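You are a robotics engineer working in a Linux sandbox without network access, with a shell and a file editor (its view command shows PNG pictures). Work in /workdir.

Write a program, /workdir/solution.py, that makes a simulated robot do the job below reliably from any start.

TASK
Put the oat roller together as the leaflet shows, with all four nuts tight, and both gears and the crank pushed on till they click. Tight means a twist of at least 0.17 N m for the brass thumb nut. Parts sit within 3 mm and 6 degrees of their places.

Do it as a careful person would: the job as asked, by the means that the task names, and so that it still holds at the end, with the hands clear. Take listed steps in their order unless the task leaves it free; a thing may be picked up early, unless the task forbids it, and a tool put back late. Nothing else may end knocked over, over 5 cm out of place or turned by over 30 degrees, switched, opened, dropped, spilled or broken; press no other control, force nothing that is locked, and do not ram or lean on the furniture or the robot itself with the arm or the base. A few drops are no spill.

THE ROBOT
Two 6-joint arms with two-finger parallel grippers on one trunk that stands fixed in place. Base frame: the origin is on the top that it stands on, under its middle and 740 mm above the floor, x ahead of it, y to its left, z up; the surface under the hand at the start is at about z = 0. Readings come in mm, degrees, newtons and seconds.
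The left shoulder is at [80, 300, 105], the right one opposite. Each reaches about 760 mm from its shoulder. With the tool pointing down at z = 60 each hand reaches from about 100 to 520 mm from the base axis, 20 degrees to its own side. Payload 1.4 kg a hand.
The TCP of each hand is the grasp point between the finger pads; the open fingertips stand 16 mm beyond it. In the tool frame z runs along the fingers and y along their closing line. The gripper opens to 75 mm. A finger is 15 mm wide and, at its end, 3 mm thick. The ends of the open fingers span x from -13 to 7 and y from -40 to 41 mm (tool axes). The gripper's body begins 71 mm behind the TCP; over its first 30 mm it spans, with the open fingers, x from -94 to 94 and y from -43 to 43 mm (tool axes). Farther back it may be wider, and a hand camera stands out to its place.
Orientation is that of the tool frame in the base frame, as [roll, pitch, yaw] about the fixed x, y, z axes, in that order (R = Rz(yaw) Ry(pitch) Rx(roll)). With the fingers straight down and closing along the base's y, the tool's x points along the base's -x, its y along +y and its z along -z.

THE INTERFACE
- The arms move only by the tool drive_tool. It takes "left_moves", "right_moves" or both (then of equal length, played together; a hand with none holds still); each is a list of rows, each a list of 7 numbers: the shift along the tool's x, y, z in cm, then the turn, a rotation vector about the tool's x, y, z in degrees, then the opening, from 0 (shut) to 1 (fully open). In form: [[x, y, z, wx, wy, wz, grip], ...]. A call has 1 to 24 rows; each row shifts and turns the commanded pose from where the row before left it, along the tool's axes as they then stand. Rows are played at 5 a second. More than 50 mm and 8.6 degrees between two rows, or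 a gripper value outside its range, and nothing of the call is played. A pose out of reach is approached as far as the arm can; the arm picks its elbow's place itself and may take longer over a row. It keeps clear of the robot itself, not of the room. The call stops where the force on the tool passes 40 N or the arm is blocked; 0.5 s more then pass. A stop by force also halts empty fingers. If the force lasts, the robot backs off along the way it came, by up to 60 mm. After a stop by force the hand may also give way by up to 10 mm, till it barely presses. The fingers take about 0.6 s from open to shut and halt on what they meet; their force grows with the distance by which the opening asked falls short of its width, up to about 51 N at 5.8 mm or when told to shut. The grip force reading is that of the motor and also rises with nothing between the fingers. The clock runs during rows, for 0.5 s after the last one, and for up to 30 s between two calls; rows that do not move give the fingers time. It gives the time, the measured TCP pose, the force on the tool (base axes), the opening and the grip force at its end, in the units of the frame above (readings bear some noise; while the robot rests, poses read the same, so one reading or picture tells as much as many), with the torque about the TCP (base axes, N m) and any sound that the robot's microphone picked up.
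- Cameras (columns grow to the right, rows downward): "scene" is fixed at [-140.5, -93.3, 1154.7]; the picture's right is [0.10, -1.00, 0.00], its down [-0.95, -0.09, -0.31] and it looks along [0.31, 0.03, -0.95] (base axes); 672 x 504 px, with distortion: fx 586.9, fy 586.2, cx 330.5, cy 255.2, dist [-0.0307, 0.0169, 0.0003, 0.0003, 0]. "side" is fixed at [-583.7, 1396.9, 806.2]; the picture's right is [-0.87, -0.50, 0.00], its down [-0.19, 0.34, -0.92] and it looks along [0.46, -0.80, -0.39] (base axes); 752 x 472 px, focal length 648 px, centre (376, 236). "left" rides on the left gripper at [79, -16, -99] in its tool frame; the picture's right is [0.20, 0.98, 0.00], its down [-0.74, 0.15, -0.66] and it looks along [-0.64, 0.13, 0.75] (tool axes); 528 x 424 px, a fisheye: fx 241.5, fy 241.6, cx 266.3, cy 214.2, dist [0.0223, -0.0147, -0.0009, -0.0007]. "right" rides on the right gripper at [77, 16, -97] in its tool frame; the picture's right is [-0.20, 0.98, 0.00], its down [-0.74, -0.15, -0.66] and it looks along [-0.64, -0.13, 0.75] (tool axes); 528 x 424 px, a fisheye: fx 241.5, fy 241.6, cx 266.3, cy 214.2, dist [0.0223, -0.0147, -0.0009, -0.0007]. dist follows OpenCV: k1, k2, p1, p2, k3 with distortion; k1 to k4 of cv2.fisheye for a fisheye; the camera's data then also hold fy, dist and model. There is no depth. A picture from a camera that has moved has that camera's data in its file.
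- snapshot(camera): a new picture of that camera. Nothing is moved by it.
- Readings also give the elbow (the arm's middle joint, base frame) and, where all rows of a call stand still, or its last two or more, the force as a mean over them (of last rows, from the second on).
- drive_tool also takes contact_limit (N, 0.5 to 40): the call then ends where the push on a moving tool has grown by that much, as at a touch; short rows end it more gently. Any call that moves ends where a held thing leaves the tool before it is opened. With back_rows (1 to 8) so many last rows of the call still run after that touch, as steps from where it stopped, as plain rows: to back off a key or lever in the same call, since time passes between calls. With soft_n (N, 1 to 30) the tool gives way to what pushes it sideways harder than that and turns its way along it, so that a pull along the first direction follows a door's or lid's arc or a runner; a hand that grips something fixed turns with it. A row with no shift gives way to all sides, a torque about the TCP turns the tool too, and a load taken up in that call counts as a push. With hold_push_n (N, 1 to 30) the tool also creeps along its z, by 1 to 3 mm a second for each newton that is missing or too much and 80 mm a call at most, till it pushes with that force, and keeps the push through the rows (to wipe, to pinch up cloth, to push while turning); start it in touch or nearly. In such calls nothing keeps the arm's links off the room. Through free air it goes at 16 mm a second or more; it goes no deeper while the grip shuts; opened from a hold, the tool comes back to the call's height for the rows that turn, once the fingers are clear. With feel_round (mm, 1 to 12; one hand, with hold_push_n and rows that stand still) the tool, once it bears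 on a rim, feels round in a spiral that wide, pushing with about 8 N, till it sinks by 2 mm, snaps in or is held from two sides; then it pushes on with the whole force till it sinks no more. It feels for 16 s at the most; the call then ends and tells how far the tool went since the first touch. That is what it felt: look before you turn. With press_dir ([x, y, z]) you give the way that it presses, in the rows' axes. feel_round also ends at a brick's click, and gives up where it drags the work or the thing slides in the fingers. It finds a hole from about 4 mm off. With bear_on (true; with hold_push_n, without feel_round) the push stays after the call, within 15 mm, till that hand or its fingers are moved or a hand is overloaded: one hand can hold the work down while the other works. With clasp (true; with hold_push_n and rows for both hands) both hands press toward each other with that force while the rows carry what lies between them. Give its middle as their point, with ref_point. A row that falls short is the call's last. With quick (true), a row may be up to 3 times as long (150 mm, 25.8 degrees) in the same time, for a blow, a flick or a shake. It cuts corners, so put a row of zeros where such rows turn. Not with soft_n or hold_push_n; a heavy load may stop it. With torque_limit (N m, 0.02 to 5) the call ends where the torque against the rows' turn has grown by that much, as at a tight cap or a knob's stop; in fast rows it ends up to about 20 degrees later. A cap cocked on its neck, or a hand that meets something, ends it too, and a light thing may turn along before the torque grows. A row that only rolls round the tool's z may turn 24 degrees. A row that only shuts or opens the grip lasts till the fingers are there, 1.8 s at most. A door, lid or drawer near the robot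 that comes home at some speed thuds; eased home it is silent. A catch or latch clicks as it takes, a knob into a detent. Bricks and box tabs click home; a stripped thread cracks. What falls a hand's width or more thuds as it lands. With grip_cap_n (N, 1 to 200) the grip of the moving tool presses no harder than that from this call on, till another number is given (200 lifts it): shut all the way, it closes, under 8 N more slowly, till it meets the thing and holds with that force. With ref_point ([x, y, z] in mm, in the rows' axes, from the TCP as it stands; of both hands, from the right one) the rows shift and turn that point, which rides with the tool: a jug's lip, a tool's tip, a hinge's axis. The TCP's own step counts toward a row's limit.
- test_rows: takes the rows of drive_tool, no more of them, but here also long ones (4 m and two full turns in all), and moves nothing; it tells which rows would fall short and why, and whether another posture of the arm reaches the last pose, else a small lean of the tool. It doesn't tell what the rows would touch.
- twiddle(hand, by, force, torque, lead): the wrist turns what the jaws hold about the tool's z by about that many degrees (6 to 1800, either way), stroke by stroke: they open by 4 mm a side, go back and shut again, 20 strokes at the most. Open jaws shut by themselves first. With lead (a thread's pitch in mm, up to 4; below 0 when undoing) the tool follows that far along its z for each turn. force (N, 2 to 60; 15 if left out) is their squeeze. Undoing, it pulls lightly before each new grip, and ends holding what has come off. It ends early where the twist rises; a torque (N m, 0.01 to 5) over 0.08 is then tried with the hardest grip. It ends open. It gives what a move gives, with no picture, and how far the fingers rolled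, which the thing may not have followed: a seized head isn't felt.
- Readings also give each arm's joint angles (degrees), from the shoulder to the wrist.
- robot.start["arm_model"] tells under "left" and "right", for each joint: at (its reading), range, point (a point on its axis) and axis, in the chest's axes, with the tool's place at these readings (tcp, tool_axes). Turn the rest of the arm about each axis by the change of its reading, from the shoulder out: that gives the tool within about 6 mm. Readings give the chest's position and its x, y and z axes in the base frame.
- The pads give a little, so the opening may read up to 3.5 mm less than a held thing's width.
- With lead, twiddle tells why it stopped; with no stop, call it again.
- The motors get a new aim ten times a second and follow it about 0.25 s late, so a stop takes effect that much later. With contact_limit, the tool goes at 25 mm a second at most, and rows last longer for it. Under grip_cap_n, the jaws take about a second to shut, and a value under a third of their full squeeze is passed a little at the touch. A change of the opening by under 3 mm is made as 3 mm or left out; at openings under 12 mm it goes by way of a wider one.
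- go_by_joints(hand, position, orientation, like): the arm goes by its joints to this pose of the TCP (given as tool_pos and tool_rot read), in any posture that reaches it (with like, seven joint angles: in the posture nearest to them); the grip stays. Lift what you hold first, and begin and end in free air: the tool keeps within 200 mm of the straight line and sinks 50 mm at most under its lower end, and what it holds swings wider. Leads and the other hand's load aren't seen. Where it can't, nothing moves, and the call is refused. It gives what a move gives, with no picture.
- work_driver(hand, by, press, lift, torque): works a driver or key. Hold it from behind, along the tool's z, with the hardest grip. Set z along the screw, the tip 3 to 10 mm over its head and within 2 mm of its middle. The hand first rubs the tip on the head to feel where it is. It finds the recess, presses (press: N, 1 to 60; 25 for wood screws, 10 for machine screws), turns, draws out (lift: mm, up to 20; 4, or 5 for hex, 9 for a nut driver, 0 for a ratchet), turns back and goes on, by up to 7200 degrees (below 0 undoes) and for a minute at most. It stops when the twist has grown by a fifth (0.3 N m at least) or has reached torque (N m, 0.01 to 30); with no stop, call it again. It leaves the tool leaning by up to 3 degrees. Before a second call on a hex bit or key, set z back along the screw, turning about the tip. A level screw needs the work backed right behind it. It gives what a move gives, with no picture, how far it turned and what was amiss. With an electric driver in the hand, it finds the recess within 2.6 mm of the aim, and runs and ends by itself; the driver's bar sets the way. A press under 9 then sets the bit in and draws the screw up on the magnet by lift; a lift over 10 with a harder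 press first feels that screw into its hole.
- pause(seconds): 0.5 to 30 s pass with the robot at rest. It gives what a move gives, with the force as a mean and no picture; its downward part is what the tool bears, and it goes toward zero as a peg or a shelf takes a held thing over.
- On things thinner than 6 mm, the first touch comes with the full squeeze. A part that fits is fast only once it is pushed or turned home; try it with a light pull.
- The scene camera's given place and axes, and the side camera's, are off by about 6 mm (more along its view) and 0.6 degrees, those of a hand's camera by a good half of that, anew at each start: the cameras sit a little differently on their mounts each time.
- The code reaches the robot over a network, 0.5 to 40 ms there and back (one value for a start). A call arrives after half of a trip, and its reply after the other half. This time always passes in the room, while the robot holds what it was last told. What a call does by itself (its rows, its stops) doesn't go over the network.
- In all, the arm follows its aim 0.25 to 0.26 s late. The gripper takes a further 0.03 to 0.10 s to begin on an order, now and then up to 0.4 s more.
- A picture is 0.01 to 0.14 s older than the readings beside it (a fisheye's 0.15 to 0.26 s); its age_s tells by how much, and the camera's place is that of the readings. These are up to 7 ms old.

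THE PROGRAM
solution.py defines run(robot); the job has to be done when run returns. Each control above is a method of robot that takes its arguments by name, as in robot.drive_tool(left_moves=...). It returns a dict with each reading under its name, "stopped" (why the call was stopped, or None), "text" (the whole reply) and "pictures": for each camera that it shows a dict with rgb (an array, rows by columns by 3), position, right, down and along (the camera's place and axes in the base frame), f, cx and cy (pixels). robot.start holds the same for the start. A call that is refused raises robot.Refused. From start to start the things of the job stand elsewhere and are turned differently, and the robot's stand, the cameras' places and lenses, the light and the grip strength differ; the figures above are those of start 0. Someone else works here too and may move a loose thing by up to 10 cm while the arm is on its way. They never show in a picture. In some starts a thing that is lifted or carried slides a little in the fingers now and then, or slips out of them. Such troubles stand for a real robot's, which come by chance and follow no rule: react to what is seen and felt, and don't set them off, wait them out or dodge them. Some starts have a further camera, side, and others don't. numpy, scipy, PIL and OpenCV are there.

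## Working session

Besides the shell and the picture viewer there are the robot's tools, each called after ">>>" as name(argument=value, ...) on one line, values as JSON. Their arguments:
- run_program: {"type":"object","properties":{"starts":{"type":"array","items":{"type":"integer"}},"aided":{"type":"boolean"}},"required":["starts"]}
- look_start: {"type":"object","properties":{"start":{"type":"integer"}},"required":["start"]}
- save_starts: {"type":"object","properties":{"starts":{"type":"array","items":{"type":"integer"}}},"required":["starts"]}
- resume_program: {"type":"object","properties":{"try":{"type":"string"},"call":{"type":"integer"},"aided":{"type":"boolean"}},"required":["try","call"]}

Start 0 reads:
clock: 0.0
left_tool_pos: [397.6, 298.2, 133.0]
left_tool_rot: [-179.9, -0.1, -179.8]
left_force: [0.6, -0.2, 0.0]
left_wrist_torque: [0.02, 0.01, 0.02]
left_opening: 75.0
left_finger_force: 0.0
left_joint angles: [0.2, 25.0, 0.0, 72.2, 82.9, 89.9, 0.4]
left_elbow: [190.9, 299.0, 344.2]
right_tool_pos: [397.2, -298.0, 131.7]
right_tool_rot: [179.9, -0.2, 179.7]
right_force: [0.5, 0.3, -0.5]
right_wrist_torque: [-0.02, 0.0, 0.03]
right_opening: 75.0
right_finger_force: 0.1
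right_joint angles: [0.2, 24.9, 0.0, 72.7, 82.7, 89.9, 0.5]
right_elbow: [191.0, -299.1, 344.0]
chest position: [-0.1, -0.1, 104.8]
chest axes: [[1.0, 0.0, 0.0], [0.0, 1.0, 0.0], [0.0, 0.0, 1.0]]
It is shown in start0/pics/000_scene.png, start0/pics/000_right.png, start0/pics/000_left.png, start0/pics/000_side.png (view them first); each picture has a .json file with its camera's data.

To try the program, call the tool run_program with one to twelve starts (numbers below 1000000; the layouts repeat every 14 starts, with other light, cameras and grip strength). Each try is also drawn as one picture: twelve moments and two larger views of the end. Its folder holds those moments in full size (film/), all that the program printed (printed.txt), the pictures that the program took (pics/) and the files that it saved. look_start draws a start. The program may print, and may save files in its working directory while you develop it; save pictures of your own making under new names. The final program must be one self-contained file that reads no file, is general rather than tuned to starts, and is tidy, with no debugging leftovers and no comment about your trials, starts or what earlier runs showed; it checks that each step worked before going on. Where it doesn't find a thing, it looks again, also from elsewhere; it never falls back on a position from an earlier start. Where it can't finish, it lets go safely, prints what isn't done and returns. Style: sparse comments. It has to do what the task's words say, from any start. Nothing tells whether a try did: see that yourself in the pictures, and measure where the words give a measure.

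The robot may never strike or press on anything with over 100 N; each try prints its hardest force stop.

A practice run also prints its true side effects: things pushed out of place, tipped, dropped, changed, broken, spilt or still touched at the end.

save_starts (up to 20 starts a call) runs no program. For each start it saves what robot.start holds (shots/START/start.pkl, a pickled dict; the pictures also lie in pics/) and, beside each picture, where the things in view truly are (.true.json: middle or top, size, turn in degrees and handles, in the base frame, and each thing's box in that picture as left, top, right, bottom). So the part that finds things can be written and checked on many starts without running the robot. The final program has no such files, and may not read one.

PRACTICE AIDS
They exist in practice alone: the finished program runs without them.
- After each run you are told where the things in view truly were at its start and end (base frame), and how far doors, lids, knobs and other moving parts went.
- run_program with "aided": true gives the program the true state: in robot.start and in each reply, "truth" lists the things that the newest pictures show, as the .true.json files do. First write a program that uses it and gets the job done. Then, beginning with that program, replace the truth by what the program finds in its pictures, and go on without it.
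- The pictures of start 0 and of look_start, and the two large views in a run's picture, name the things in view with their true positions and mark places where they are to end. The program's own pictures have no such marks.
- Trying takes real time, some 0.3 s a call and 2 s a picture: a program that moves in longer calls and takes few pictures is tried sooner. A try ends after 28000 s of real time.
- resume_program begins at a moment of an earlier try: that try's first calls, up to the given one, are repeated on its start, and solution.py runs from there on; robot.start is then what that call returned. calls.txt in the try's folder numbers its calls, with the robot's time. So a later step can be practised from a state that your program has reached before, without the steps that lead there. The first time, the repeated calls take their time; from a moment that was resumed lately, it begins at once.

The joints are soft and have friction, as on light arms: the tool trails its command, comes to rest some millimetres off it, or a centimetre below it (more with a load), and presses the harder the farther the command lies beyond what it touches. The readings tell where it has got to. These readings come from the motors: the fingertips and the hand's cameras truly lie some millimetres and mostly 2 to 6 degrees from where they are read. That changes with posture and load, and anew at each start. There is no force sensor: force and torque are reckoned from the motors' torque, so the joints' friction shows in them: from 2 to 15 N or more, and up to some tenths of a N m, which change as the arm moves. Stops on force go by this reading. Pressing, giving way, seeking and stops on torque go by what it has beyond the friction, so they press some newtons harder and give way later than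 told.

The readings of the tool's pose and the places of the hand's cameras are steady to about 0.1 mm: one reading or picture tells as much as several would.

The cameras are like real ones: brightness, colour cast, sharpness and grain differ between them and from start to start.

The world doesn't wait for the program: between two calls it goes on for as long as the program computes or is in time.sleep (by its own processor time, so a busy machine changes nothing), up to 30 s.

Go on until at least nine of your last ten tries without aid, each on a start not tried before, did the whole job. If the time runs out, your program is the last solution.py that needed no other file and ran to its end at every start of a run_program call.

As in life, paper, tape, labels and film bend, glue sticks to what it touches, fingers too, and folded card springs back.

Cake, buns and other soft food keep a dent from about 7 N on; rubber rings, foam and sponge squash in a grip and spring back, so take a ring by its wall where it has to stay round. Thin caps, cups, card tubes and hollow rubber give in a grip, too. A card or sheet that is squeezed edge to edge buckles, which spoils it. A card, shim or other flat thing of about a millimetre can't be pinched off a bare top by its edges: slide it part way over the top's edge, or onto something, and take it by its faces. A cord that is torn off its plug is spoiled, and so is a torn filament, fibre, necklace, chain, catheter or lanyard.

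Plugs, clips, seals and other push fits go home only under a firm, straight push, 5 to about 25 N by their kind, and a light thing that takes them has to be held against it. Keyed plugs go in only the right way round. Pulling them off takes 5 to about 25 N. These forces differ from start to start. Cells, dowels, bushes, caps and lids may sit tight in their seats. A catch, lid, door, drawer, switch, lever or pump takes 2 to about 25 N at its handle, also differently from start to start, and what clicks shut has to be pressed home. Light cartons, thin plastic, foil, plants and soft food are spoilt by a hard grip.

```bash
cd /workdir; ls -laR . | head -100; nproc; free -g; python3 -c "import cv2, scipy, numpy; print(cv2.__version__, scipy.__version__, numpy.__version__)"
```

```text
.:
total 16
drwxr-xr-x  4 agent agent 4096 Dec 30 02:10 .
drwxr-xr-x 22 root  root  4096 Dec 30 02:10 ..
drwxr-xr-x  2 agent agent 4096 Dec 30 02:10 pics
drwxr-xr-x  3 agent agent 4096 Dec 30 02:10 start0

./pics:
total 8
drwxr-xr-x 2 agent agent 4096 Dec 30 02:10 .
drwxr-xr-x 4 agent agent 4096 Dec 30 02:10 ..

./start0:
total 12
drwxr-xr-x 3 agent agent 4096 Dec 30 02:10 .
drwxr-xr-x 4 agent agent 4096 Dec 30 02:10 ..
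drwxr-xr-x 2 agent agent 4096 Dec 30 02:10 pics

./start0/pics:
total 1620
drwxr-xr-x 2 agent agent   4096 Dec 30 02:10 .
drwxr-xr-x 3 agent agent   4096 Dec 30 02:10 ..
-rw-r--r-- 1 agent agent    274 Jan  1  1970 000_left.json
-rw-r--r-- 1 agent agent 304079 Jan  1  1970 000_left.png
-rw-r--r-- 1 agent agent    275 Jan  1  1970 000_right.json
-rw-r--r-- 1 agent agent 321033 Jan  1  1970 000_right.png
-rw-r--r-- 1 agent agent    274 Jan  1  1970 000_scene.json
-rw-r--r-- 1 agent agent 536138 Jan  1  1970 000_scene.png
-rw-r--r-- 1 agent agent    198 Jan  1  1970 000_side.json
-rw-r--r-- 1 agent agent 463006 Jan  1  1970 000_side.png
2
               total        used        free      shared  buff/cache   available
Mem:               3           0           3           0           0           3
Swap:              0           0           0
4.12.0 1.16.1 2.3.5
```

View /workdir/start0/pics/000_scene.png

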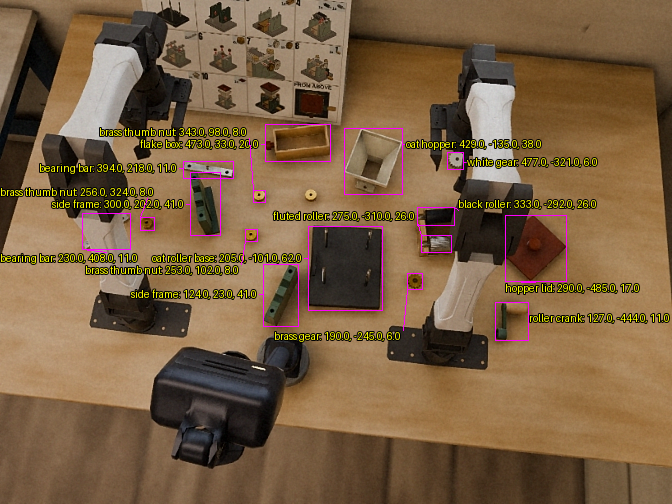

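View /workdir/start0/pics/000_right.png

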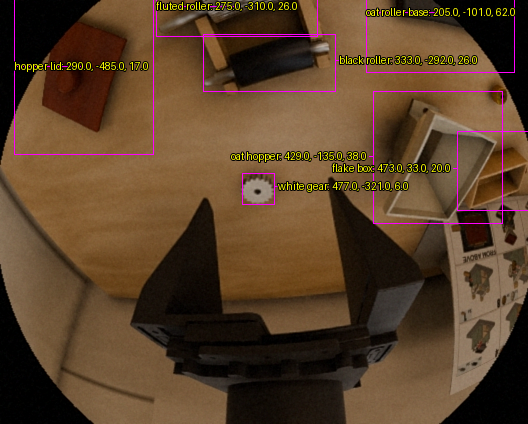

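View /workdir/start0/pics/000_left.png

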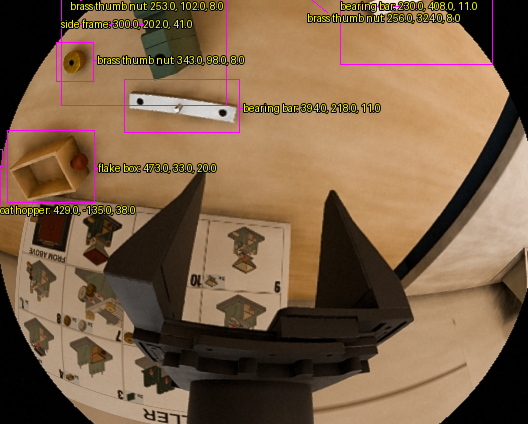

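View /workdir/start0/pics/000_side.png

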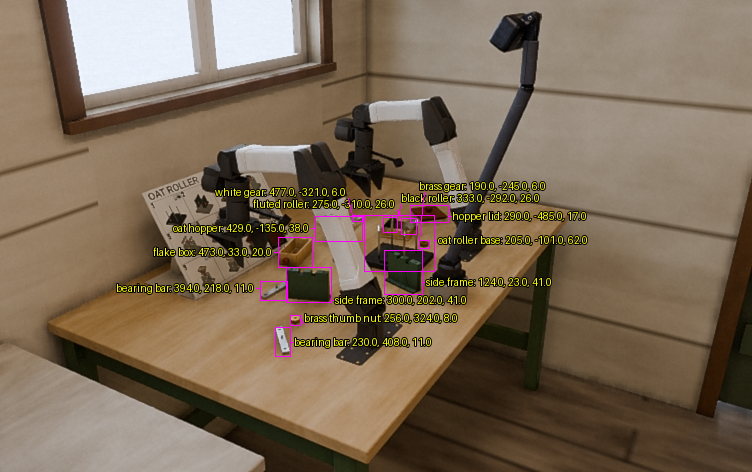

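>>> save_starts(starts=[0,1,2,3,4,5,6,7,8,9,10,11,12,13])

```text
shots/0: start.pkl, pics/000_scene.true.json, pics/000_right.true.json, pics/000_left.true.json, pics/000_side.true.json
shots/1: start.pkl, pics/000_scene.true.json, pics/000_right.true.json, pics/000_left.true.json, pics/000_side.true.json
shots/2: start.pkl, pics/000_scene.true.json, pics/000_right.true.json, pics/000_left.true.json, pics/000_side.true.json
shots/3: start.pkl, pics/000_scene.true.json, pics/000_right.true.json, pics/000_left.true.json, pics/000_side.true.json
shots/4: start.pkl, pics/000_scene.true.json, pics/000_right.true.json, pics/000_left.true.json, pics/000_side.true.json
shots/5: start.pkl, pics/000_scene.true.json, pics/000_right.true.json, pics/000_left.true.json, pics/000_side.true.json
shots/6: start.pkl, pics/000_scene.true.json, pics/000_right.true.json, pics/000_left.true.json, pics/000_side.true.json
shots/7: start.pkl, pics/000_scene.true.json, pics/000_right.true.json, pics/000_left.true.json, pics/000_side.true.json
shots/8: start.pkl, pics/000_scene.true.json, pics/000_right.true.json, pics/000_left.true.json, pics/000_side.true.json
shots/9: start.pkl, pics/000_scene.true.json, pics/000_right.true.json, pics/000_left.true.json, pics/000_side.true.json
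shots/10: start.pkl, pics/000_scene.true.json, pics/000_right.true.json, pics/000_left.true.json, pics/000_side.true.json
shots/11: start.pkl, pics/000_scene.true.json, pics/000_right.true.json, pics/000_left.true.json, pics/000_side.true.json
shots/12: start.pkl, pics/000_scene.true.json, pics/000_right.true.json, pics/000_left.true.json, pics/000_side.true.json
shots/13: start.pkl, pics/000_scene.true.json, pics/000_right.true.json, pics/000_left.true.json, pics/000_side.true.json
```

```bash
cd /workdir; cat start0/pics/*.json; ls -R shots | head -40; pip list 2>/dev/null
```

```text
{"position": [319.2, 282.6, 233.2], "right": [-0.2074, 0.9783, -0.0022], "down": [0.7386, 0.1581, 0.6554], "along": [0.6415, 0.1343, -0.7553], "f": 241.5, "cx": 266.3, "cy": 214.2, "fy": 241.6, "dist": [0.0223, -0.0147, -0.0009, -0.0007], "model": "fisheye", "age_s": 0.211}{"position": [320.1, -281.8, 228.6], "right": [0.2069, 0.9783, 0.0004], "down": [0.7403, -0.1568, 0.6538], "along": [0.6397, -0.1349, -0.7566], "f": 241.5, "cx": 266.3, "cy": 214.2, "fy": 241.6, "dist": [0.0223, -0.0147, -0.0009, -0.0007], "model": "fisheye", "age_s": 0.178}{"position": [-140.5, -93.3, 1154.7], "right": [0.0957, -0.9954, 0.0], "down": [-0.9468, -0.091, -0.3087], "along": [0.3073, 0.0295, -0.9512], "f": 586.9, "cx": 330.5, "cy": 255.2, "fy": 586.2, "dist": [-0.0307, 0.0169, 0.0003, 0.0003, 0], "model": "radial", "age_s": 0.094}{"position": [-583.7, 1396.9, 806.2], "right": [-0.8681, -0.4963, 0.0], "down": [-0.1939, 0.3392, -0.9205], "along": [0.4569, -0.7991, -0.3907], "f": 648.4, "cx": 376.0, "cy": 236.0, "age_s": 0.074}shots:
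0
1
10
11
12
13
2
3
4
5
6
7
8
9

shots/0:
pics
start.pkl

shots/0/pics:
000_left.json
000_left.png
000_left.true.json
000_right.json
000_right.png
000_right.true.json
000_scene.json
000_scene.png
000_scene.true.json
000_side.json
000_side.png
000_side.true.json

shots/1:
pics
start.pkl

shots/1/pics:
000_left.json
```

```bash
cd /workdir; cat shots/0/pics/000_scene.true.json; echo; python3 -c "
import pickle
d=pickle.load(open('shots/0/start.pkl','rb'))
for k,v in d.items():
    if k=='pictures':
        for c,p in v.items(): print(c,{a:(b if a!='rgb' else b.shape) for a,b in p.items()})
    else: print(k,':',v)
"; python3 -m pip list 2>/dev/null; which gcc g++ cc clang; python3 --version
```

```text
{"time_s": 0.0, "things": [{"name": "oat roller base", "centre": [205.0, -101.0, 62.0], "size": [170.0, 144.0, 124.0], "yaw": 3.0, "tilt": 0, "foot_top_z": [0.0, 124.0], "box": [308, 226, 382, 310]}, {"name": "side frame", "centre": [300.0, 202.0, 41.0], "size": [30.0, 108.0, 82.0], "yaw": -70.0, "tilt": 0, "foot_top_z": [0.0, 82.0], "box": [190, 172, 220, 235]}, {"name": "bearing bar", "centre": [394.0, 218.0, 11.0], "size": [16.0, 108.0, 21.0], "yaw": -4.0, "tilt": 0, "foot_top_z": [0.0, 21.0], "box": [183, 161, 233, 178]}, {"name": "side frame", "centre": [124.0, 23.0, 41.0], "size": [30.0, 108.0, 82.0], "yaw": 73.0, "tilt": 0, "foot_top_z": [0.0, 82.0], "box": [263, 264, 298, 326]}, {"name": "bearing bar", "centre": [230.0, 408.0, 11.0], "size": [16.0, 108.0, 21.0], "yaw": -134.0, "tilt": 0, "foot_top_z": [0.0, 21.0], "box": [82, 213, 130, 249]}, {"name": "fluted roller", "centre": [275.0, -310.0, 26.0], "size": [31.0, 31.0, 120.0], "yaw": -169.0, "tilt": 90, "foot_top_z": [8.0, 43.0], "box": [421, 235, 451, 252]}, {"name": "black roller", "centre": [333.0, -292.0, 26.0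], "size": [31.0, 31.0, 106.0], "yaw": -169.0, "tilt": 90, "foot_top_z": [8.0, 43.0], "box": [417, 207, 454, 225]}, {"name": "oat hopper", "centre": [429.0, -135.0, 38.0], "size": [108.0, 92.0, 76.0], "yaw": 166.0, "tilt": 0, "foot_top_z": [0.0, 76.0], "box": [344, 128, 402, 194]}, {"name": "hopper lid", "centre": [290.0, -485.0, 17.0], "size": [112.0, 96.0, 33.0], "yaw": -42.0, "tilt": 0, "foot_top_z": [0.0, 33.0], "box": [505, 215, 566, 281]}, {"name": "flake box", "centre": [473.0, 33.0, 20.0], "size": [58.0, 138.0, 40.0], "yaw": -166.0, "tilt": 0, "foot_top_z": [0.0, 40.0], "box": [265, 124, 330, 161]}, {"name": "brass gear", "centre": [190.0, -245.0, 6.0], "size": [27.0, 27.0, 12.0], "yaw": 75.0, "tilt": 0, "foot_top_z": [0.0, 12.0], "box": [407, 273, 422, 289]}, {"name": "white gear", "centre": [477.0, -321.0, 6.0], "size": [35.0, 35.0, 12.0], "yaw": 146.0, "tilt": 0, "foot_top_z": [0.0, 12.0], "box": [447, 152, 463, 169]}, {"name": "roller crank", "centre": [127.0, -444.0, 11.0], "size": [77.0, 22.0, 61.0], "yaw": 2.0, "tilt": 90, "foot_top_z": [0.0, 22.0], "box": [495, 302, 528, 340]}, {"name": "brass thumb nut", "centre": [343.0, 98.0, 8.0], "size": [24.0, 24.0, 15.0], "yaw": 111.0, "tilt": 0, "foot_top_z": [0.0, 15.0], "box": [253, 190, 265, 202]}, {"name": "brass thumb nut", "centre": [253.0, 102.0, 8.0], "size": [24.0, 24.0, 15.0], "yaw": 91.0, "tilt": 0, "foot_top_z": [0.0, 15.0], "box": [245, 229, 257, 241]}, {"name": "brass thumb nut", "centre": [256.0, 324.0, 8.0], "size": [24.0, 24.0, 15.0], "yaw": 29.0, "tilt": 0, "foot_top_z": [0.0, 15.0], "box": [140, 217, 154, 230]}]}
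stopped : None
text : clock: 0.0
left_tool_pos: [397.6, 298.2, 133.0]
left_tool_rot: [-179.9, -0.1, -179.8]
left_force: [0.6, -0.2, 0.0]
left_wrist_torque: [0.02, 0.01, 0.02]
left_opening: 75.0
left_finger_force: 0.0
left_joint angles: [0.2, 25.0, 0.0, 72.2, 82.9, 89.9, 0.4]
left_elbow: [190.9, 299.0, 344.2]
right_tool_pos: [397.2, -298.0, 131.7]
right_tool_rot: [179.9, -0.2, 179.7]
right_force: [0.5, 0.3, -0.5]
right_wrist_torque: [-0.02, 0.0, 0.03]
right_opening: 75.0
right_finger_force: 0.1
right_joint angles: [0.2, 24.9, 0.0, 72.7, 82.7, 89.9, 0.5]
right_elbow: [191.0, -299.1, 344.0]
chest position: [-0.1, -0.1, 104.8]
chest axes: [[1.0, 0.0, 0.0], [0.0, 1.0, 0.0], [0.0, 0.0, 1.0]]
clock : 0.0
left_tool_pos : [397.6, 298.2, 133.0]
left_tool_rot : [-179.9, -0.1, -179.8]
left_force : [0.6, -0.2, 0.0]
left_wrist_torque : [0.02, 0.01, 0.02]
left_opening : 75.0
left_finger_force : 0.0
left_joint angles : [0.2, 25.0, 0.0, 72.2, 82.9, 89.9, 0.4]
left_elbow : [190.9, 299.0, 344.2]
right_tool_pos : [397.2, -298.0, 131.7]
right_tool_rot : [179.9, -0.2, 179.7]
right_force : [0.5, 0.3, -0.5]
right_wrist_torque : [-0.02, 0.0, 0.03]
right_opening : 75.0
right_finger_force : 0.1
right_joint angles : [0.2, 24.9, 0.0, 72.7, 82.7, 89.9, 0.5]
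right_elbow : [191.0, -299.1, 344.0]
chest position : [-0.1, -0.1, 104.8]
chest axes : [[1.0, 0.0, 0.0], [0.0, 1.0, 0.0], [0.0, 0.0, 1.0]]
scene {'position': array([-140.5,  -93.3, 1154.7]), 'right': array([ 0.0957, -0.9954,  0.    ]), 'down': array([-0.9468, -0.091 , -0.3087]), 'along': array([ 0.3073,  0.0295, -0.9512]), 'f': 586.9, 'cx': 330.5, 'cy': 255.2, 'fy': 586.2, 'dist': array([-0.0307,  0.0169,  0.0003,  0.0003,  0.    ]), 'model': 'radial', 'age_s': 0.094, 'rgb': (504, 672, 3)}
right {'position': array([ 320.1, -281.8,  228.6]), 'right': array([2.069e-01, 9.783e-01, 4.000e-04]), 'down': array([ 0.7403, -0.1568,  0.6538]), 'along': array([ 0.6397, -0.1349, -0.7566]), 'f': 241.5, 'cx': 266.3, 'cy': 214.2, 'fy': 241.6, 'dist': array([ 0.0223, -0.0147, -0.0009, -0.0007]), 'model': 'fisheye', 'age_s': 0.178, 'rgb': (424, 528, 3)}
left {'position': array([319.2, 282.6, 233.2]), 'right': array([-0.2074,  0.9783, -0.0022]), 'down': array([0.7386, 0.1581, 0.6554]), 'along': array([ 0.6415,  0.1343, -0.7553]), 'f': 241.5, 'cx': 266.3, 'cy': 214.2, 'fy': 241.6, 'dist': array([ 0.0223, -0.0147, -0.0009, -0.0007]), 'model': 'fisheye', 'age_s': 0.211, 'rgb': (424, 528, 3)}
side {'position': array([-583.7, 1396.9,  806.2]), 'right': array([-0.8681, -0.4963,  0.    ]), 'down': array([-0.1939,  0.3392, -0.9205]), 'along': array([ 0.4569, -0.7991, -0.3907]), 'f': 648.4, 'cx': 376.0, 'cy': 236.0, 'age_s': 0.074, 'rgb': (472, 752, 3)}
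arm_model : {'left': {'at': [0.22, 24.96, 0.0, 72.25, 82.87, 89.9, 0.4], 'range': [[-148.0, 173.0], [-88.0, 118.0], [0.0, 0.0], [2.0, 175.0], [-88.0, 88.0], [2.0, 178.0], [-118.0, 118.0]], 'point': [[60.0, 300.0, -40.9], [80.0, 299.9, 0.0], [80.0, 299.9, 0.0], [191.4, 299.5, 239.4], [442.0, 298.5, 268.1], [481.4, 298.4, 194.1], [441.9, 298.5, 158.8]], 'axis': [[0.0, 0.0, -1.0], [0.0039, 1.0, 0.0], [0.0, 0.0, 0.0], [0.0039, 1.0, 0.0], [0.0039, 1.0, 0.0], [1.0, -0.0039, -0.0014], [0.0014, 0.0017, 1.0]], 'slides': [False, False, False, False, False, False, False], 'tcp': [397.7, 298.1, 27.9], 'tool_axes': [[-1.0, -0.0031, 0.0014], [-0.0031, 1.0, -0.0017], [-0.0014, -0.0017, -1.0]]}, 'right': {'at': [0.22, 24.9, 0.0, 72.67, 82.65, 89.89, 0.55], 'range': [[-148.0, 173.0], [-88.0, 118.0], [0.0, 0.0], [2.0, 175.0], [-88.0, 88.0], [2.0, 178.0], [-118.0, 118.0]], 'point': [[60.0, -300.0, -40.9], [80.0, -299.9, 0.0], [80.0, -299.9, 0.0], [191.1, -299.5, 239.5], [441.9, -298.5, 266.7], [481.1, -298.4, 192.6], [441.5, -298.5, 157.4]], 'axis': [[0.0, 0.0, 1.0], [-0.0039, 1.0, 0.0], [0.0, 0.0, 0.0], [-0.0039, 1.0, 0.0], [-0.0039, 1.0, 0.0], [-1.0, -0.0039, 0.0038], [-0.0038, 0.0019, -1.0]], 'slides': [False, False, False, False, False, False, False], 'tcp': [397.0, -298.0, 26.6], 'tool_axes': [[-1.0, 0.0057, 0.0038], [0.0057, 1.0, 0.0019], [-0.0038, 0.0019, -1.0]]}}
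Python 3.13.15which: no gcc in (/usr/local/sbin:/usr/local/bin:/usr/sbin:/usr/bin:/sbin:/bin)
which: no g++ in (/usr/local/sbin:/usr/local/bin:/usr/sbin:/usr/bin:/sbin:/bin)
which: no cc in (/usr/local/sbin:/usr/local/bin:/usr/sbin:/usr/bin:/sbin:/bin)
which: no clang in (/usr/local/sbin:/usr/local/bin:/usr/sbin:/usr/bin:/sbin:/bin)
```

```bash
cd /workdir; mkdir -p v; python3 -c "
import cv2, numpy as np
for g in range(4):
    ims=[cv2.imread(f'shots/{i}/pics/000_scene.png') for i in range(g*4,min(14,g*4+4))]
    while len(ims)<4: ims.append(ims[0]*0)
    cv2.imwrite(f'v/sc{g}.png',np.vstack([np.hstack(ims[:2]),np.hstack(ims[2:])]))
"
```

```text
(no output)
```

View /workdir/v/sc0.png

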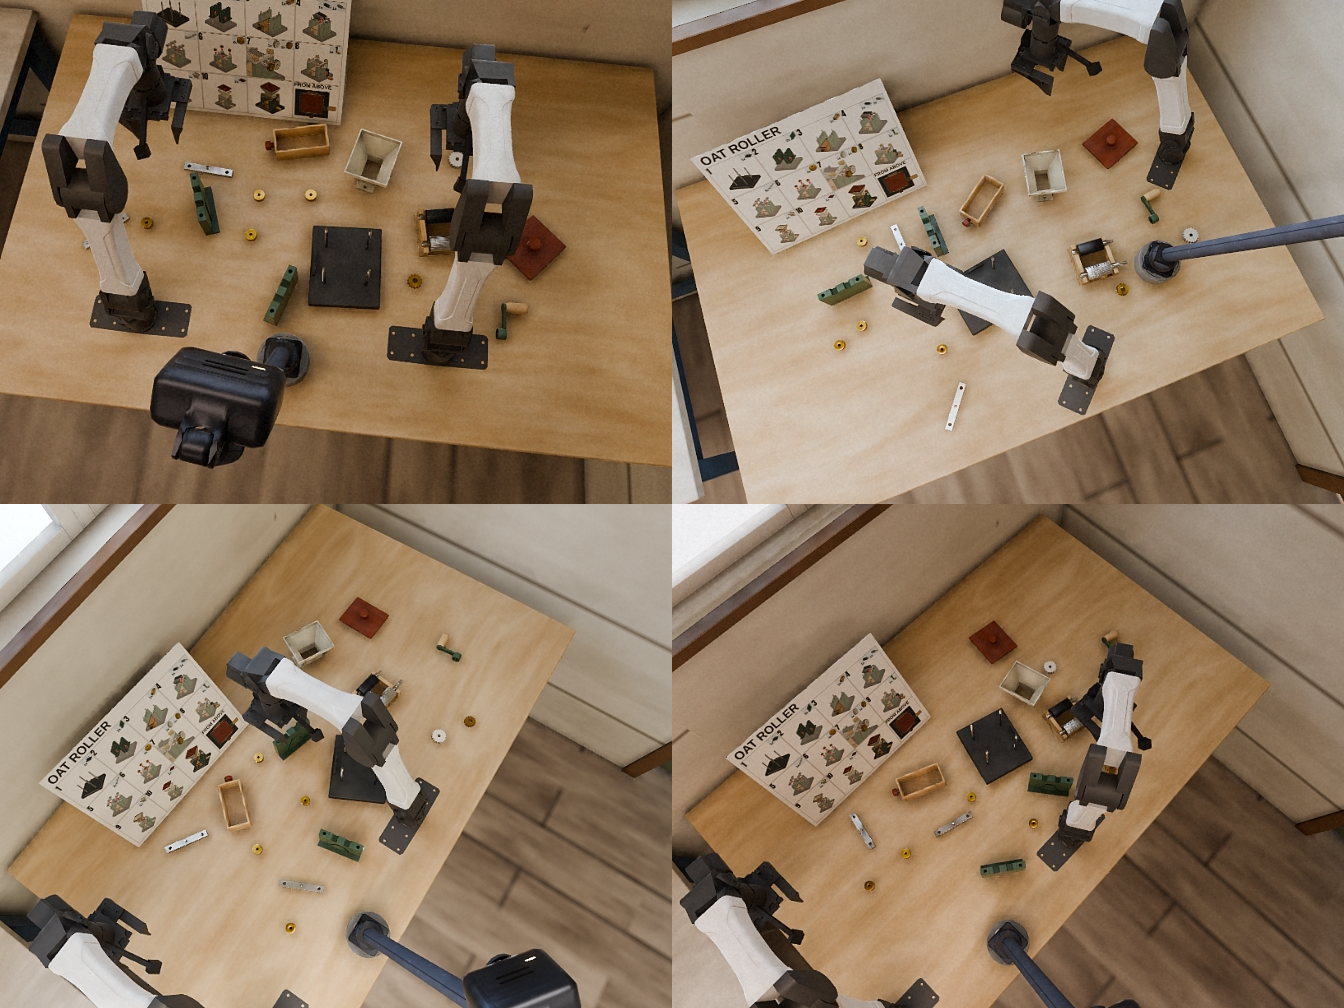

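View /workdir/v/sc1.png

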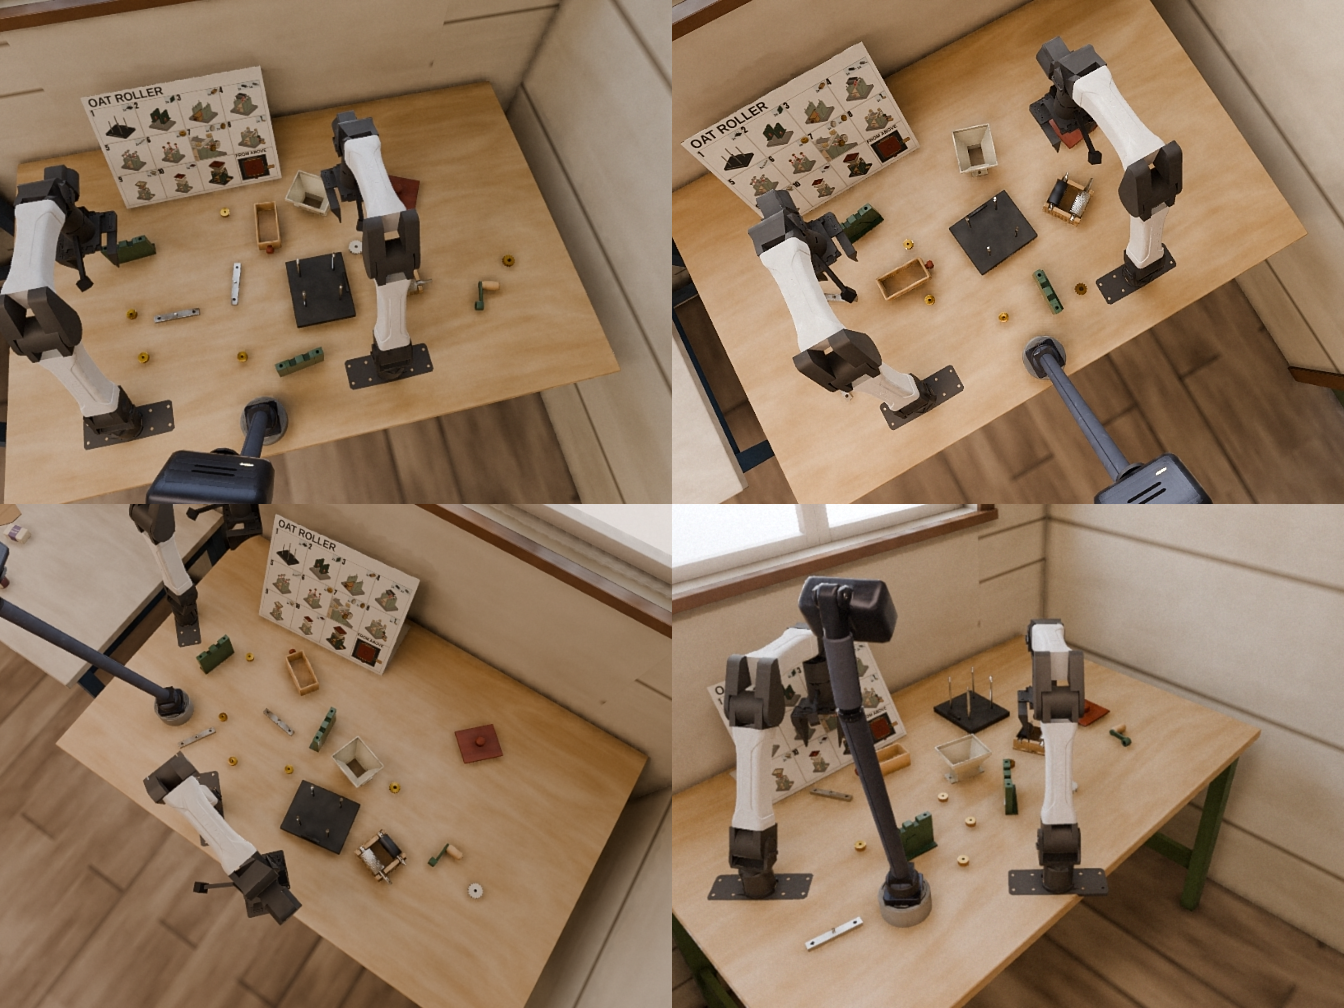

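View /workdir/v/sc2.png

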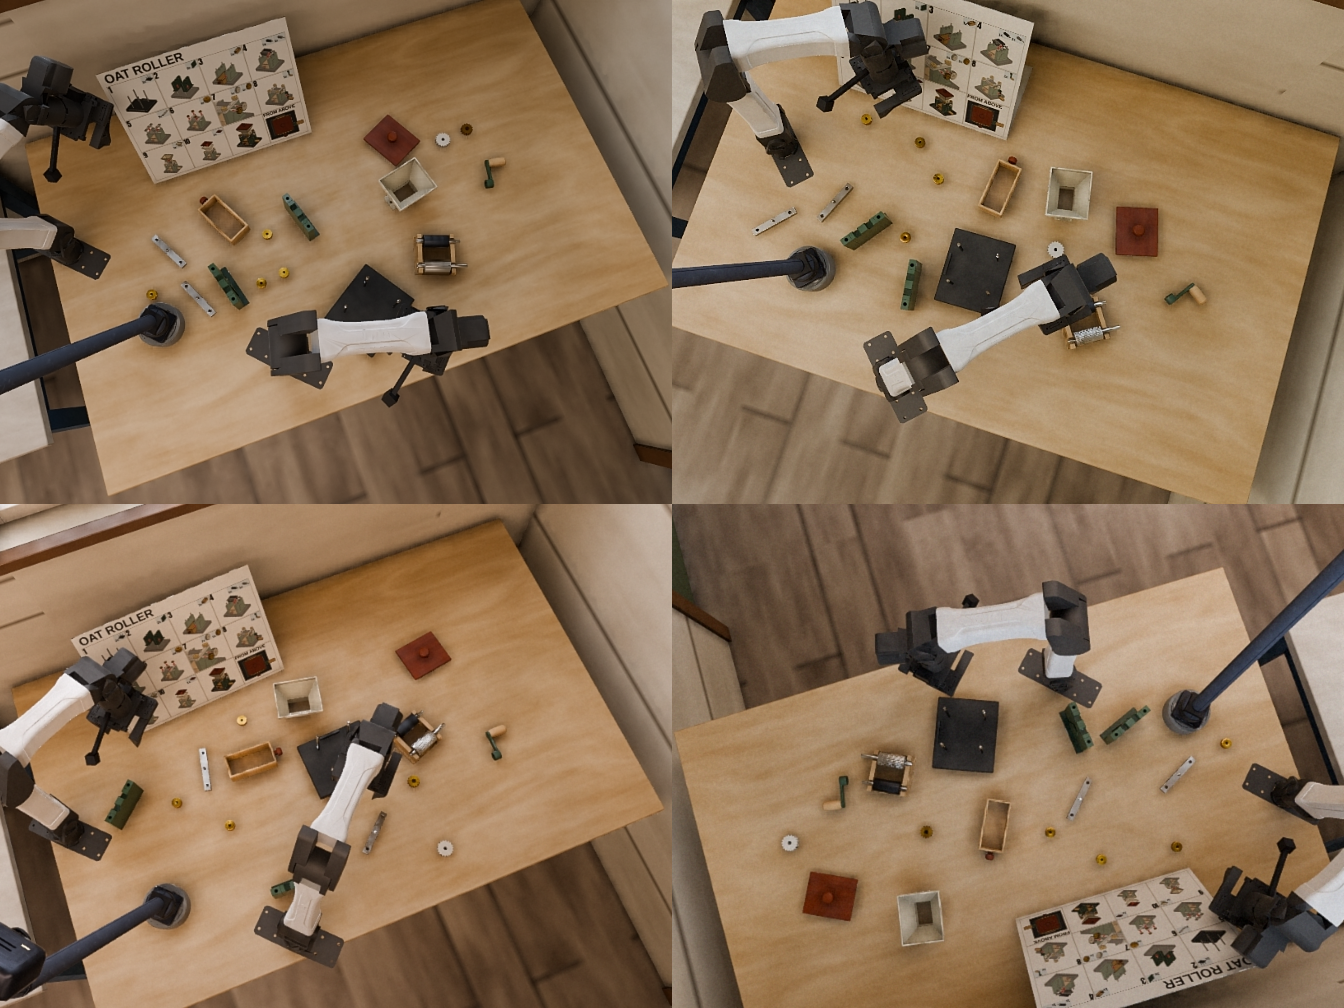

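View /workdir/v/sc3.png

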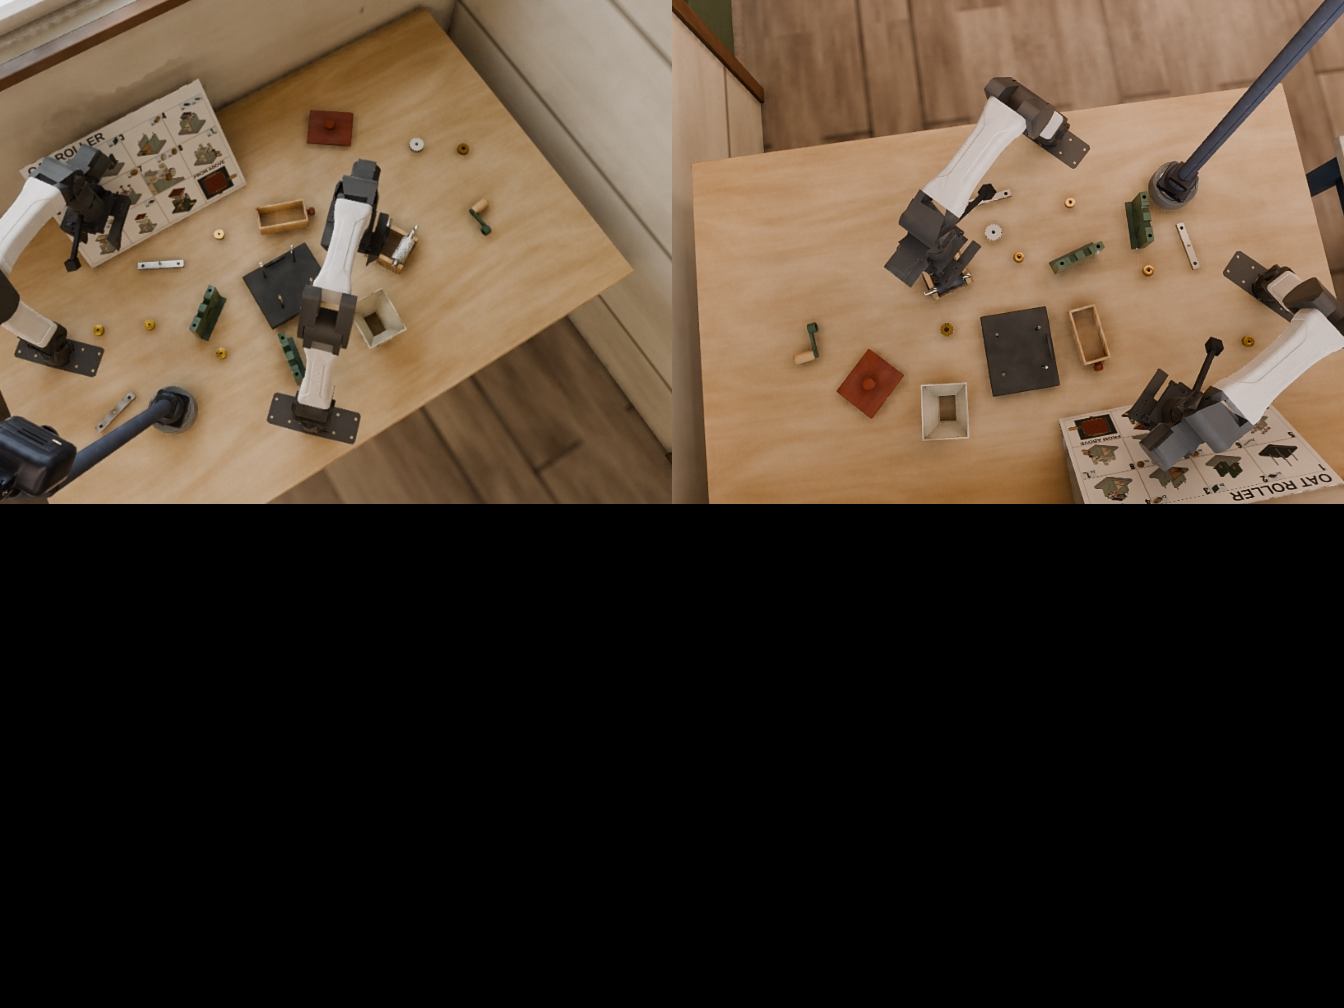

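```bash
cd /workdir; cat > tr.py <<'E'
import json,glob,pickle,numpy as np
def truth(i):
    T={}
    for f in glob.glob(f'shots/{i}/pics/*.true.json'):
        for t in json.load(open(f))['things']:
            T[(t['name'],tuple(t['centre']))]=t
    return sorted(T.values(),key=lambda t:t['name'])
def start(i): return pickle.load(open(f'shots/{i}/start.pkl','rb'))
if __name__=='__main__':
    ab={'oat roller base':'BASE','side frame':'fr','bearing bar':'bar','fluted roller':'flu','black roller':'blk','oat hopper':'hop','hopper lid':'lid','flake box':'box','brass gear':'bg','white gear':'wg','roller crank':'crk','brass thumb nut':'nut'}
    for i in range(14):
        s=start(i)
        print(i,list(s['pictures']),'cam',s['pictures']['scene']['position'],round(s['pictures']['scene']['f']),s['pictures']['scene']['rgb'].shape[:2],s['pictures']['left']['rgb'].shape[:2],round(s['pictures']['left']['f']),s['pictures']['left'].get('model'))
        print('   ',' '.join(f"{ab.get(t['name'],t['name'])}({t['centre'][0]:.0f},{t['centre'][1]:.0f},{t['yaw']:.0f})" for t in truth(i)))
E
python3 tr.py
```

```text
0 ['scene', 'right', 'left', 'side'] cam [-140.5  -93.3 1154.7] 587 (504, 672) (424, 528) 242 fisheye
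    bar(394,218,-4) bar(230,408,-134) blk(333,-292,-169) bg(190,-245,75) nut(343,98,111) nut(253,102,91) nut(256,324,29) box(473,33,-166) flu(275,-310,-169) lid(290,-485,-42) hop(429,-135,166) BASE(205,-101,3) crk(127,-444,2) fr(300,202,-70) fr(124,23,73) wg(477,-321,146)
1 ['scene', 'right', 'left', 'side'] cam [ 228.7  394.8 1161.3] 489 (504, 672) (424, 528) 242 fisheye
    bar(589,205,48) bar(304,498,7) blk(157,27,131) bg(51,91,-161) nut(585,423,36) nut(681,239,-45) nut(387,394,23) box(454,33,172) flu(112,68,131) lid(215,-257,-114) hop(334,-85,122) BASE(343,227,-125) crk(51,-141,-37) fr(523,149,-133) fr(653,359,-40) wg(-56,-104,1)
2 ['scene', 'right', 'left', 'side'] cam [  64.1   18.3 1216.7] 489 (504, 672) (424, 528) 242 fisheye
    bar(491,61,-33) bar(190,-7,-65) blk(334,-545,172) bg(54,-605,-77) nut(300,-186,-15) nut(330,-20,141) nut(157,86,179) box(448,-84,50) flu(274,-544,172) lid(464,-728,178) hop(528,-543,63) BASE(230,-333,-63) crk(206,-777,5) fr(411,-301,164) fr(162,-134,101) wg(103,-523,-141)
3 ['scene', 'right', 'left', 'side'] cam [  54.4  -37.5 1219.8] 474 (504, 672) (424, 528) 242 fisheye
    bar(456,66,79) bar(298,-109,-16) blk(311,-542,168) bg(102,-506,124) nut(330,28,180) nut(151,-253,-53) nut(337,144,-15) box(440,-118,157) flu(251,-536,168) lid(600,-564,-8) hop(421,-506,13) BASE(371,-335,164) crk(338,-805,-13) fr(186,-350,126) fr(130,-116,-37) wg(424,-619,-175)
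4 ['scene', 'right', 'left', 'side'] cam [-112.8 -118.2 1123.4] 484 (504, 672) (424, 528) 242 fisheye
    bar(287,168,-1) bar(337,17,-103) blk(293,-386,-180) bg(249,-666,-7) nut(201,253,-12) nut(540,17,107) nut(312,274,-173) box(463,-86,-94) flu(233,-394,-180) lid(502,-442,65) hop(517,-214,57) BASE(277,-183,179) crk(170,-580,-16) fr(112,-100,9) fr(475,261,5) wg(368,-297,129)
5 ['scene', 'right', 'left', 'side'] cam [ 111.3   37.4 1155.4] 469 (504, 672) (424, 528) 242 fisheye
    bar(193,460,100) bar(375,371,146) blk(329,-235,-146) bg(95,-161,26) nut(254,171,-136) nut(129,36,114) nut(518,418,-179) box(328,190,-1) flu(283,-274,-146) lid(477,-357,-170) hop(513,-103,162) BASE(322,-45,-84) crk(173,-416,16) fr(128,-88,-92) fr(495,232,-171) wg(309,-497,122)
6 ['scene', 'right', 'left', 'side'] cam [ 320.3 -619.1 1263.4] 487 (504, 672) (424, 528) 242 fisheye
    bar(50,-97,106) bar(281,-95,38) blk(509,-501,-152) bg(557,-342,120) nut(130,-52,90) nut(287,-238,-80) nut(231,122,95) box(370,47,-168) flu(459,-535,-152) lid(815,-265,-179) hop(466,-270,-63) BASE(347,-382,145) crk(642,-552,40) fr(396,-151,142) fr(134,136,122) wg(695,-644,-35)
7 ['scene', 'right', 'left', 'side'] cam [-812.8 -169.4  941.7] 623 (504, 672) (424, 528) 242 fisheye
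    bar(345,214,-18) bar(-65,127,33) blk(573,-262,-112) bg(456,-215,-83) nut(114,-108,134) nut(235,-122,141) nut(323,-55,141) box(449,107,-144) flu(557,-321,-112) lid(693,-438,-46) hop(424,-101,121) BASE(703,-115,42) crk(573,-528,38) fr(320,-213,-88) fr(148,1,-143) wg(357,-358,-174)
8 ['scene', 'right', 'left', 'side'] cam [  50.8 -410.  1217.7] 514 (504, 672) (424, 528) 242 fisheye
    bar(163,77,-17) bar(92,-44,-20) blk(459,-504,-155) bg(776,-459,-163) nut(189,-164,86) nut(53,60,52) nut(303,-122,143) box(292,-3,162) flu(408,-536,-155) lid(664,-296,-108) hop(543,-381,-31) BASE(239,-421,168) crk(693,-569,33) fr(372,-182,-29) fr(149,-104,-29) wg(721,-414,162)
9 ['scene', 'right', 'left', 'side'] cam [ 330.7 -287.4 1211.5] 534 (504, 672) (424, 528) 242 fisheye
    bar(111,118,112) bar(-33,142,92) blk(501,-357,-102) bg(399,-307,88) nut(348,155,108) nut(261,263,36) nut(348,57,-180) box(470,-24,129) flu(496,-417,-102) lid(696,-259,-120) hop(586,-119,56) BASE(326,-174,47) crk(720,-446,10) fr(182,-135,143) fr(152,21,99) wg(511,-211,2)
10 ['scene', 'right', 'left', 'side'] cam [  51.7 -395.5 1489.4] 631 (504, 672) (424, 528) 242 fisheye
    bar(347,-368,-92) bar(328,71,-56) blk(625,-342,-114) bg(501,-407,44) nut(227,-47,-180) nut(477,42,-54) nut(302,-296,174) box(395,-34,43) flu(607,-400,-114) lid(824,-309,-35) hop(566,-74,-57) BASE(481,-222,-42) crk(676,-565,46) fr(162,-246,44) fr(169,202,89) wg(377,-534,-149)
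11 ['scene', 'right', 'left', 'side'] cam [ 407.9 -283.5 1256.9] 530 (504, 672) (424, 528) 242 fisheye
    bar(139,52,-107) bar(298,-128,-89) blk(482,-542,-162) bg(532,-408,120) nut(19,120,-29) nut(399,-20,-35) nut(292,122,-176) box(453,-271,108) flu(427,-568,-162) lid(764,-534,108) hop(694,-324,-145) BASE(288,-434,-157) crk(552,-639,34) fr(160,-213,-40) fr(97,-120,-113) wg(701,-676,-70)
12 ['scene', 'right', 'left', 'side'] cam [ -66.3 -379.7 1482.7] 658 (504, 672) (424, 528) 242 fisheye
    bar(-34,127,62) bar(315,139,18) blk(502,-352,-106) bg(789,-500,-153) nut(129,226,-2) nut(170,116,-143) nut(421,26,-109) box(501,-120,25) flu(493,-412,-106) lid(767,-161,-80) hop(295,-383,-138) BASE(338,-169,-45) crk(619,-583,52) fr(171,-228,-54) fr(223,-15,-97) wg(772,-384,108)
13 ['scene', 'right', 'left', 'side'] cam [ 528.9  -91.1 1215. ] 551 (504, 672) (424, 528) 242 fisheye
    bar(269,-317,-127) bar(89,105,144) blk(477,-269,-118) bg(555,-212,144) nut(166,-163,-11) nut(188,325,95) nut(189,65,16) box(389,45,142) flu(455,-325,-118) lid(742,-273,1) hop(684,-110,40) BASE(498,-59,46) crk(760,-437,54) fr(263,-83,-118) fr(119,-17,-48) wg(323,-260,-14)
```

```bash
cd /workdir; python3 -c "
import cv2, numpy as np
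out=[]
for i,q in [(8,[(97,74),(286,17),(312,134),(154,183)]),(4,[(81,97),(261,66),(282,176),(122,208)])]:
    im=cv2.imread(f'shots/{i}/pics/000_scene.png')
    H=cv2.getPerspectiveTransform(np.float32(q),np.float32([(0,0),(700,0),(700,560),(0,560)]))
    out.append(cv2.warpPerspective(im,H,(700,560),flags=cv2.INTER_CUBIC))
cv2.imwrite('v/a.png',np.hstack(out))
"
```

```text
(no output)
```

View /workdir/v/a.png

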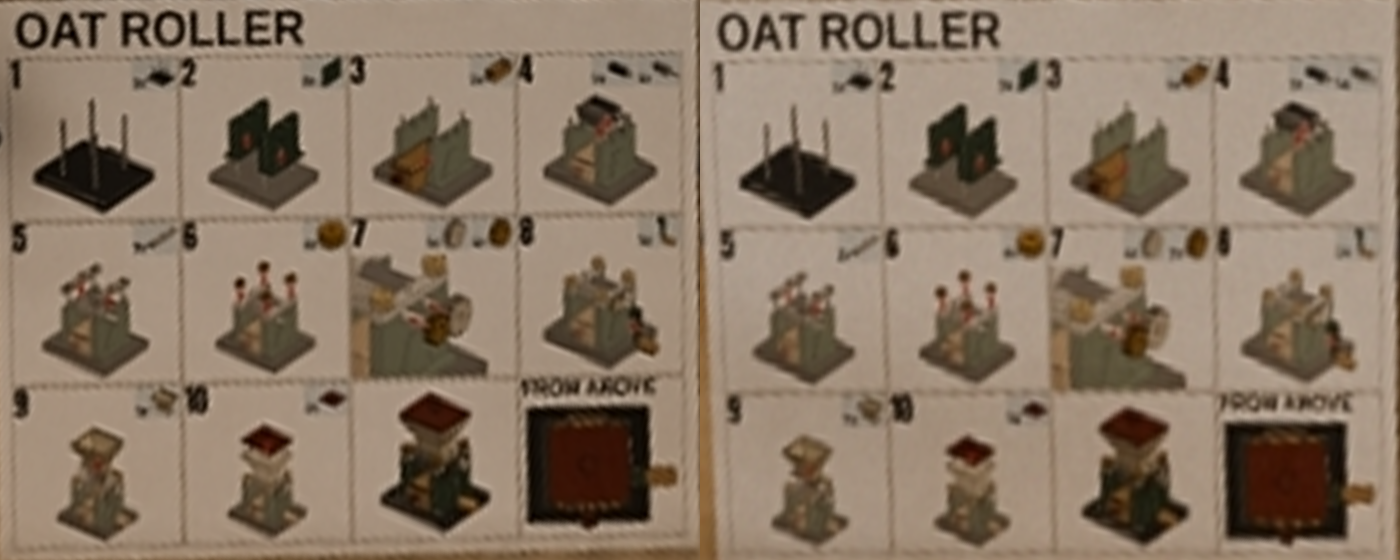

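```bash
cd /workdir; cat > lib0.py <<'E'
import numpy as np, cv2, pickle, json
from scipy.spatial.transform import Rotation as Rot
def R_of(rpy): return Rot.from_euler('xyz',rpy,degrees=True).as_matrix()
def rpy_of(R): return Rot.from_matrix(R).as_euler('xyz',degrees=True)
def Rz(a): return Rot.from_euler('z',a,degrees=True).as_matrix()
def Ry(a): return Rot.from_euler('y',a,degrees=True).as_matrix()
def Rx(a): return Rot.from_euler('x',a,degrees=True).as_matrix()
DOWN=R_of([180,0,180])
class Arm:
    def __init__(s,robot,side):
        s.r=robot; s.side=side; s.last=robot.start
        s.p=np.array(s.last[side+'_tool_pos'],float); s.R=R_of(s.last[side+'_tool_rot']); s.g=s.last[side+'_opening']/75
    def rows(s,p,R,g,mm=45,deg=8):
        p=np.array(p,float)
        w=Rot.from_matrix(s.R.T@R).as_rotvec()
        n=int(max(1,np.ceil(np.linalg.norm(p-s.p)/mm),np.ceil(np.degrees(np.linalg.norm(w))/deg)))
        rows=[];Rc=s.R.copy()
        for i in range(n):
            rows.append(list(Rc.T@(p-s.p)/n/10)+list(np.degrees(w)/n)+[float(np.clip(g,0,1))])
            Rc=Rc@Rot.from_rotvec(w/n).as_matrix()
        return rows
    def go(s,p,R=None,g=None,mm=45,deg=8,still=0,**kw):
        R=s.R if R is None else R; g=s.g if g is None else g
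        rows=s.rows(p,R,g,mm,deg)+[[0]*6+[g]]*still
        for k in range(0,len(rows),24):
            s.last=s.r.drive_tool(**{s.side+'_moves':[[float(x) for x in r] for r in rows[k:k+24]]},**kw)
        s.p=np.array(p,float); s.R=R; s.g=g
        o=s.last
        e=np.degrees(Rot.from_matrix(R_of(o[s.side+'_tool_rot'])@R.T).as_rotvec())
        print(s.side,'t',o['clock'],'cmd',np.round(s.p,1),'err',np.round(np.array(o[s.side+'_tool_pos'])-s.p,1),np.round(e,1),'F',o[s.side+'_force'],'q',o[s.side+'_joint angles'],o['stopped'],list(o.get('pictures',{})))
        return o
E
cat lib0.py > solution.py; cat >> solution.py <<'E'
def run(robot):
    L=Arm(robot,'left')
    o=L.go([350,298,250])
    print(o['text']); print({k:type(v) for k,v in o.items()})
    o=robot.snapshot(camera='left'); print(o['text']); print({k:type(v) for k,v in o.items()})
    for y in (300,200,100):
        L.go([400,y,200],Rz(-15)@Ry(-15)@DOWN)
        robot.snapshot(camera='left')
    L.go([400,100,200],Rz(-15)@Ry(-15)@DOWN)
    L.go([400,100,200],Rz(-15)@Ry(-15)@DOWN)
    o=robot.test_rows(left_moves=[[0,0,5,0,0,0,1],[-60,0,0,0,0,0,1]]); print(o)
    robot.snapshot(camera='scene')
E
```

```text
(no output)
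```

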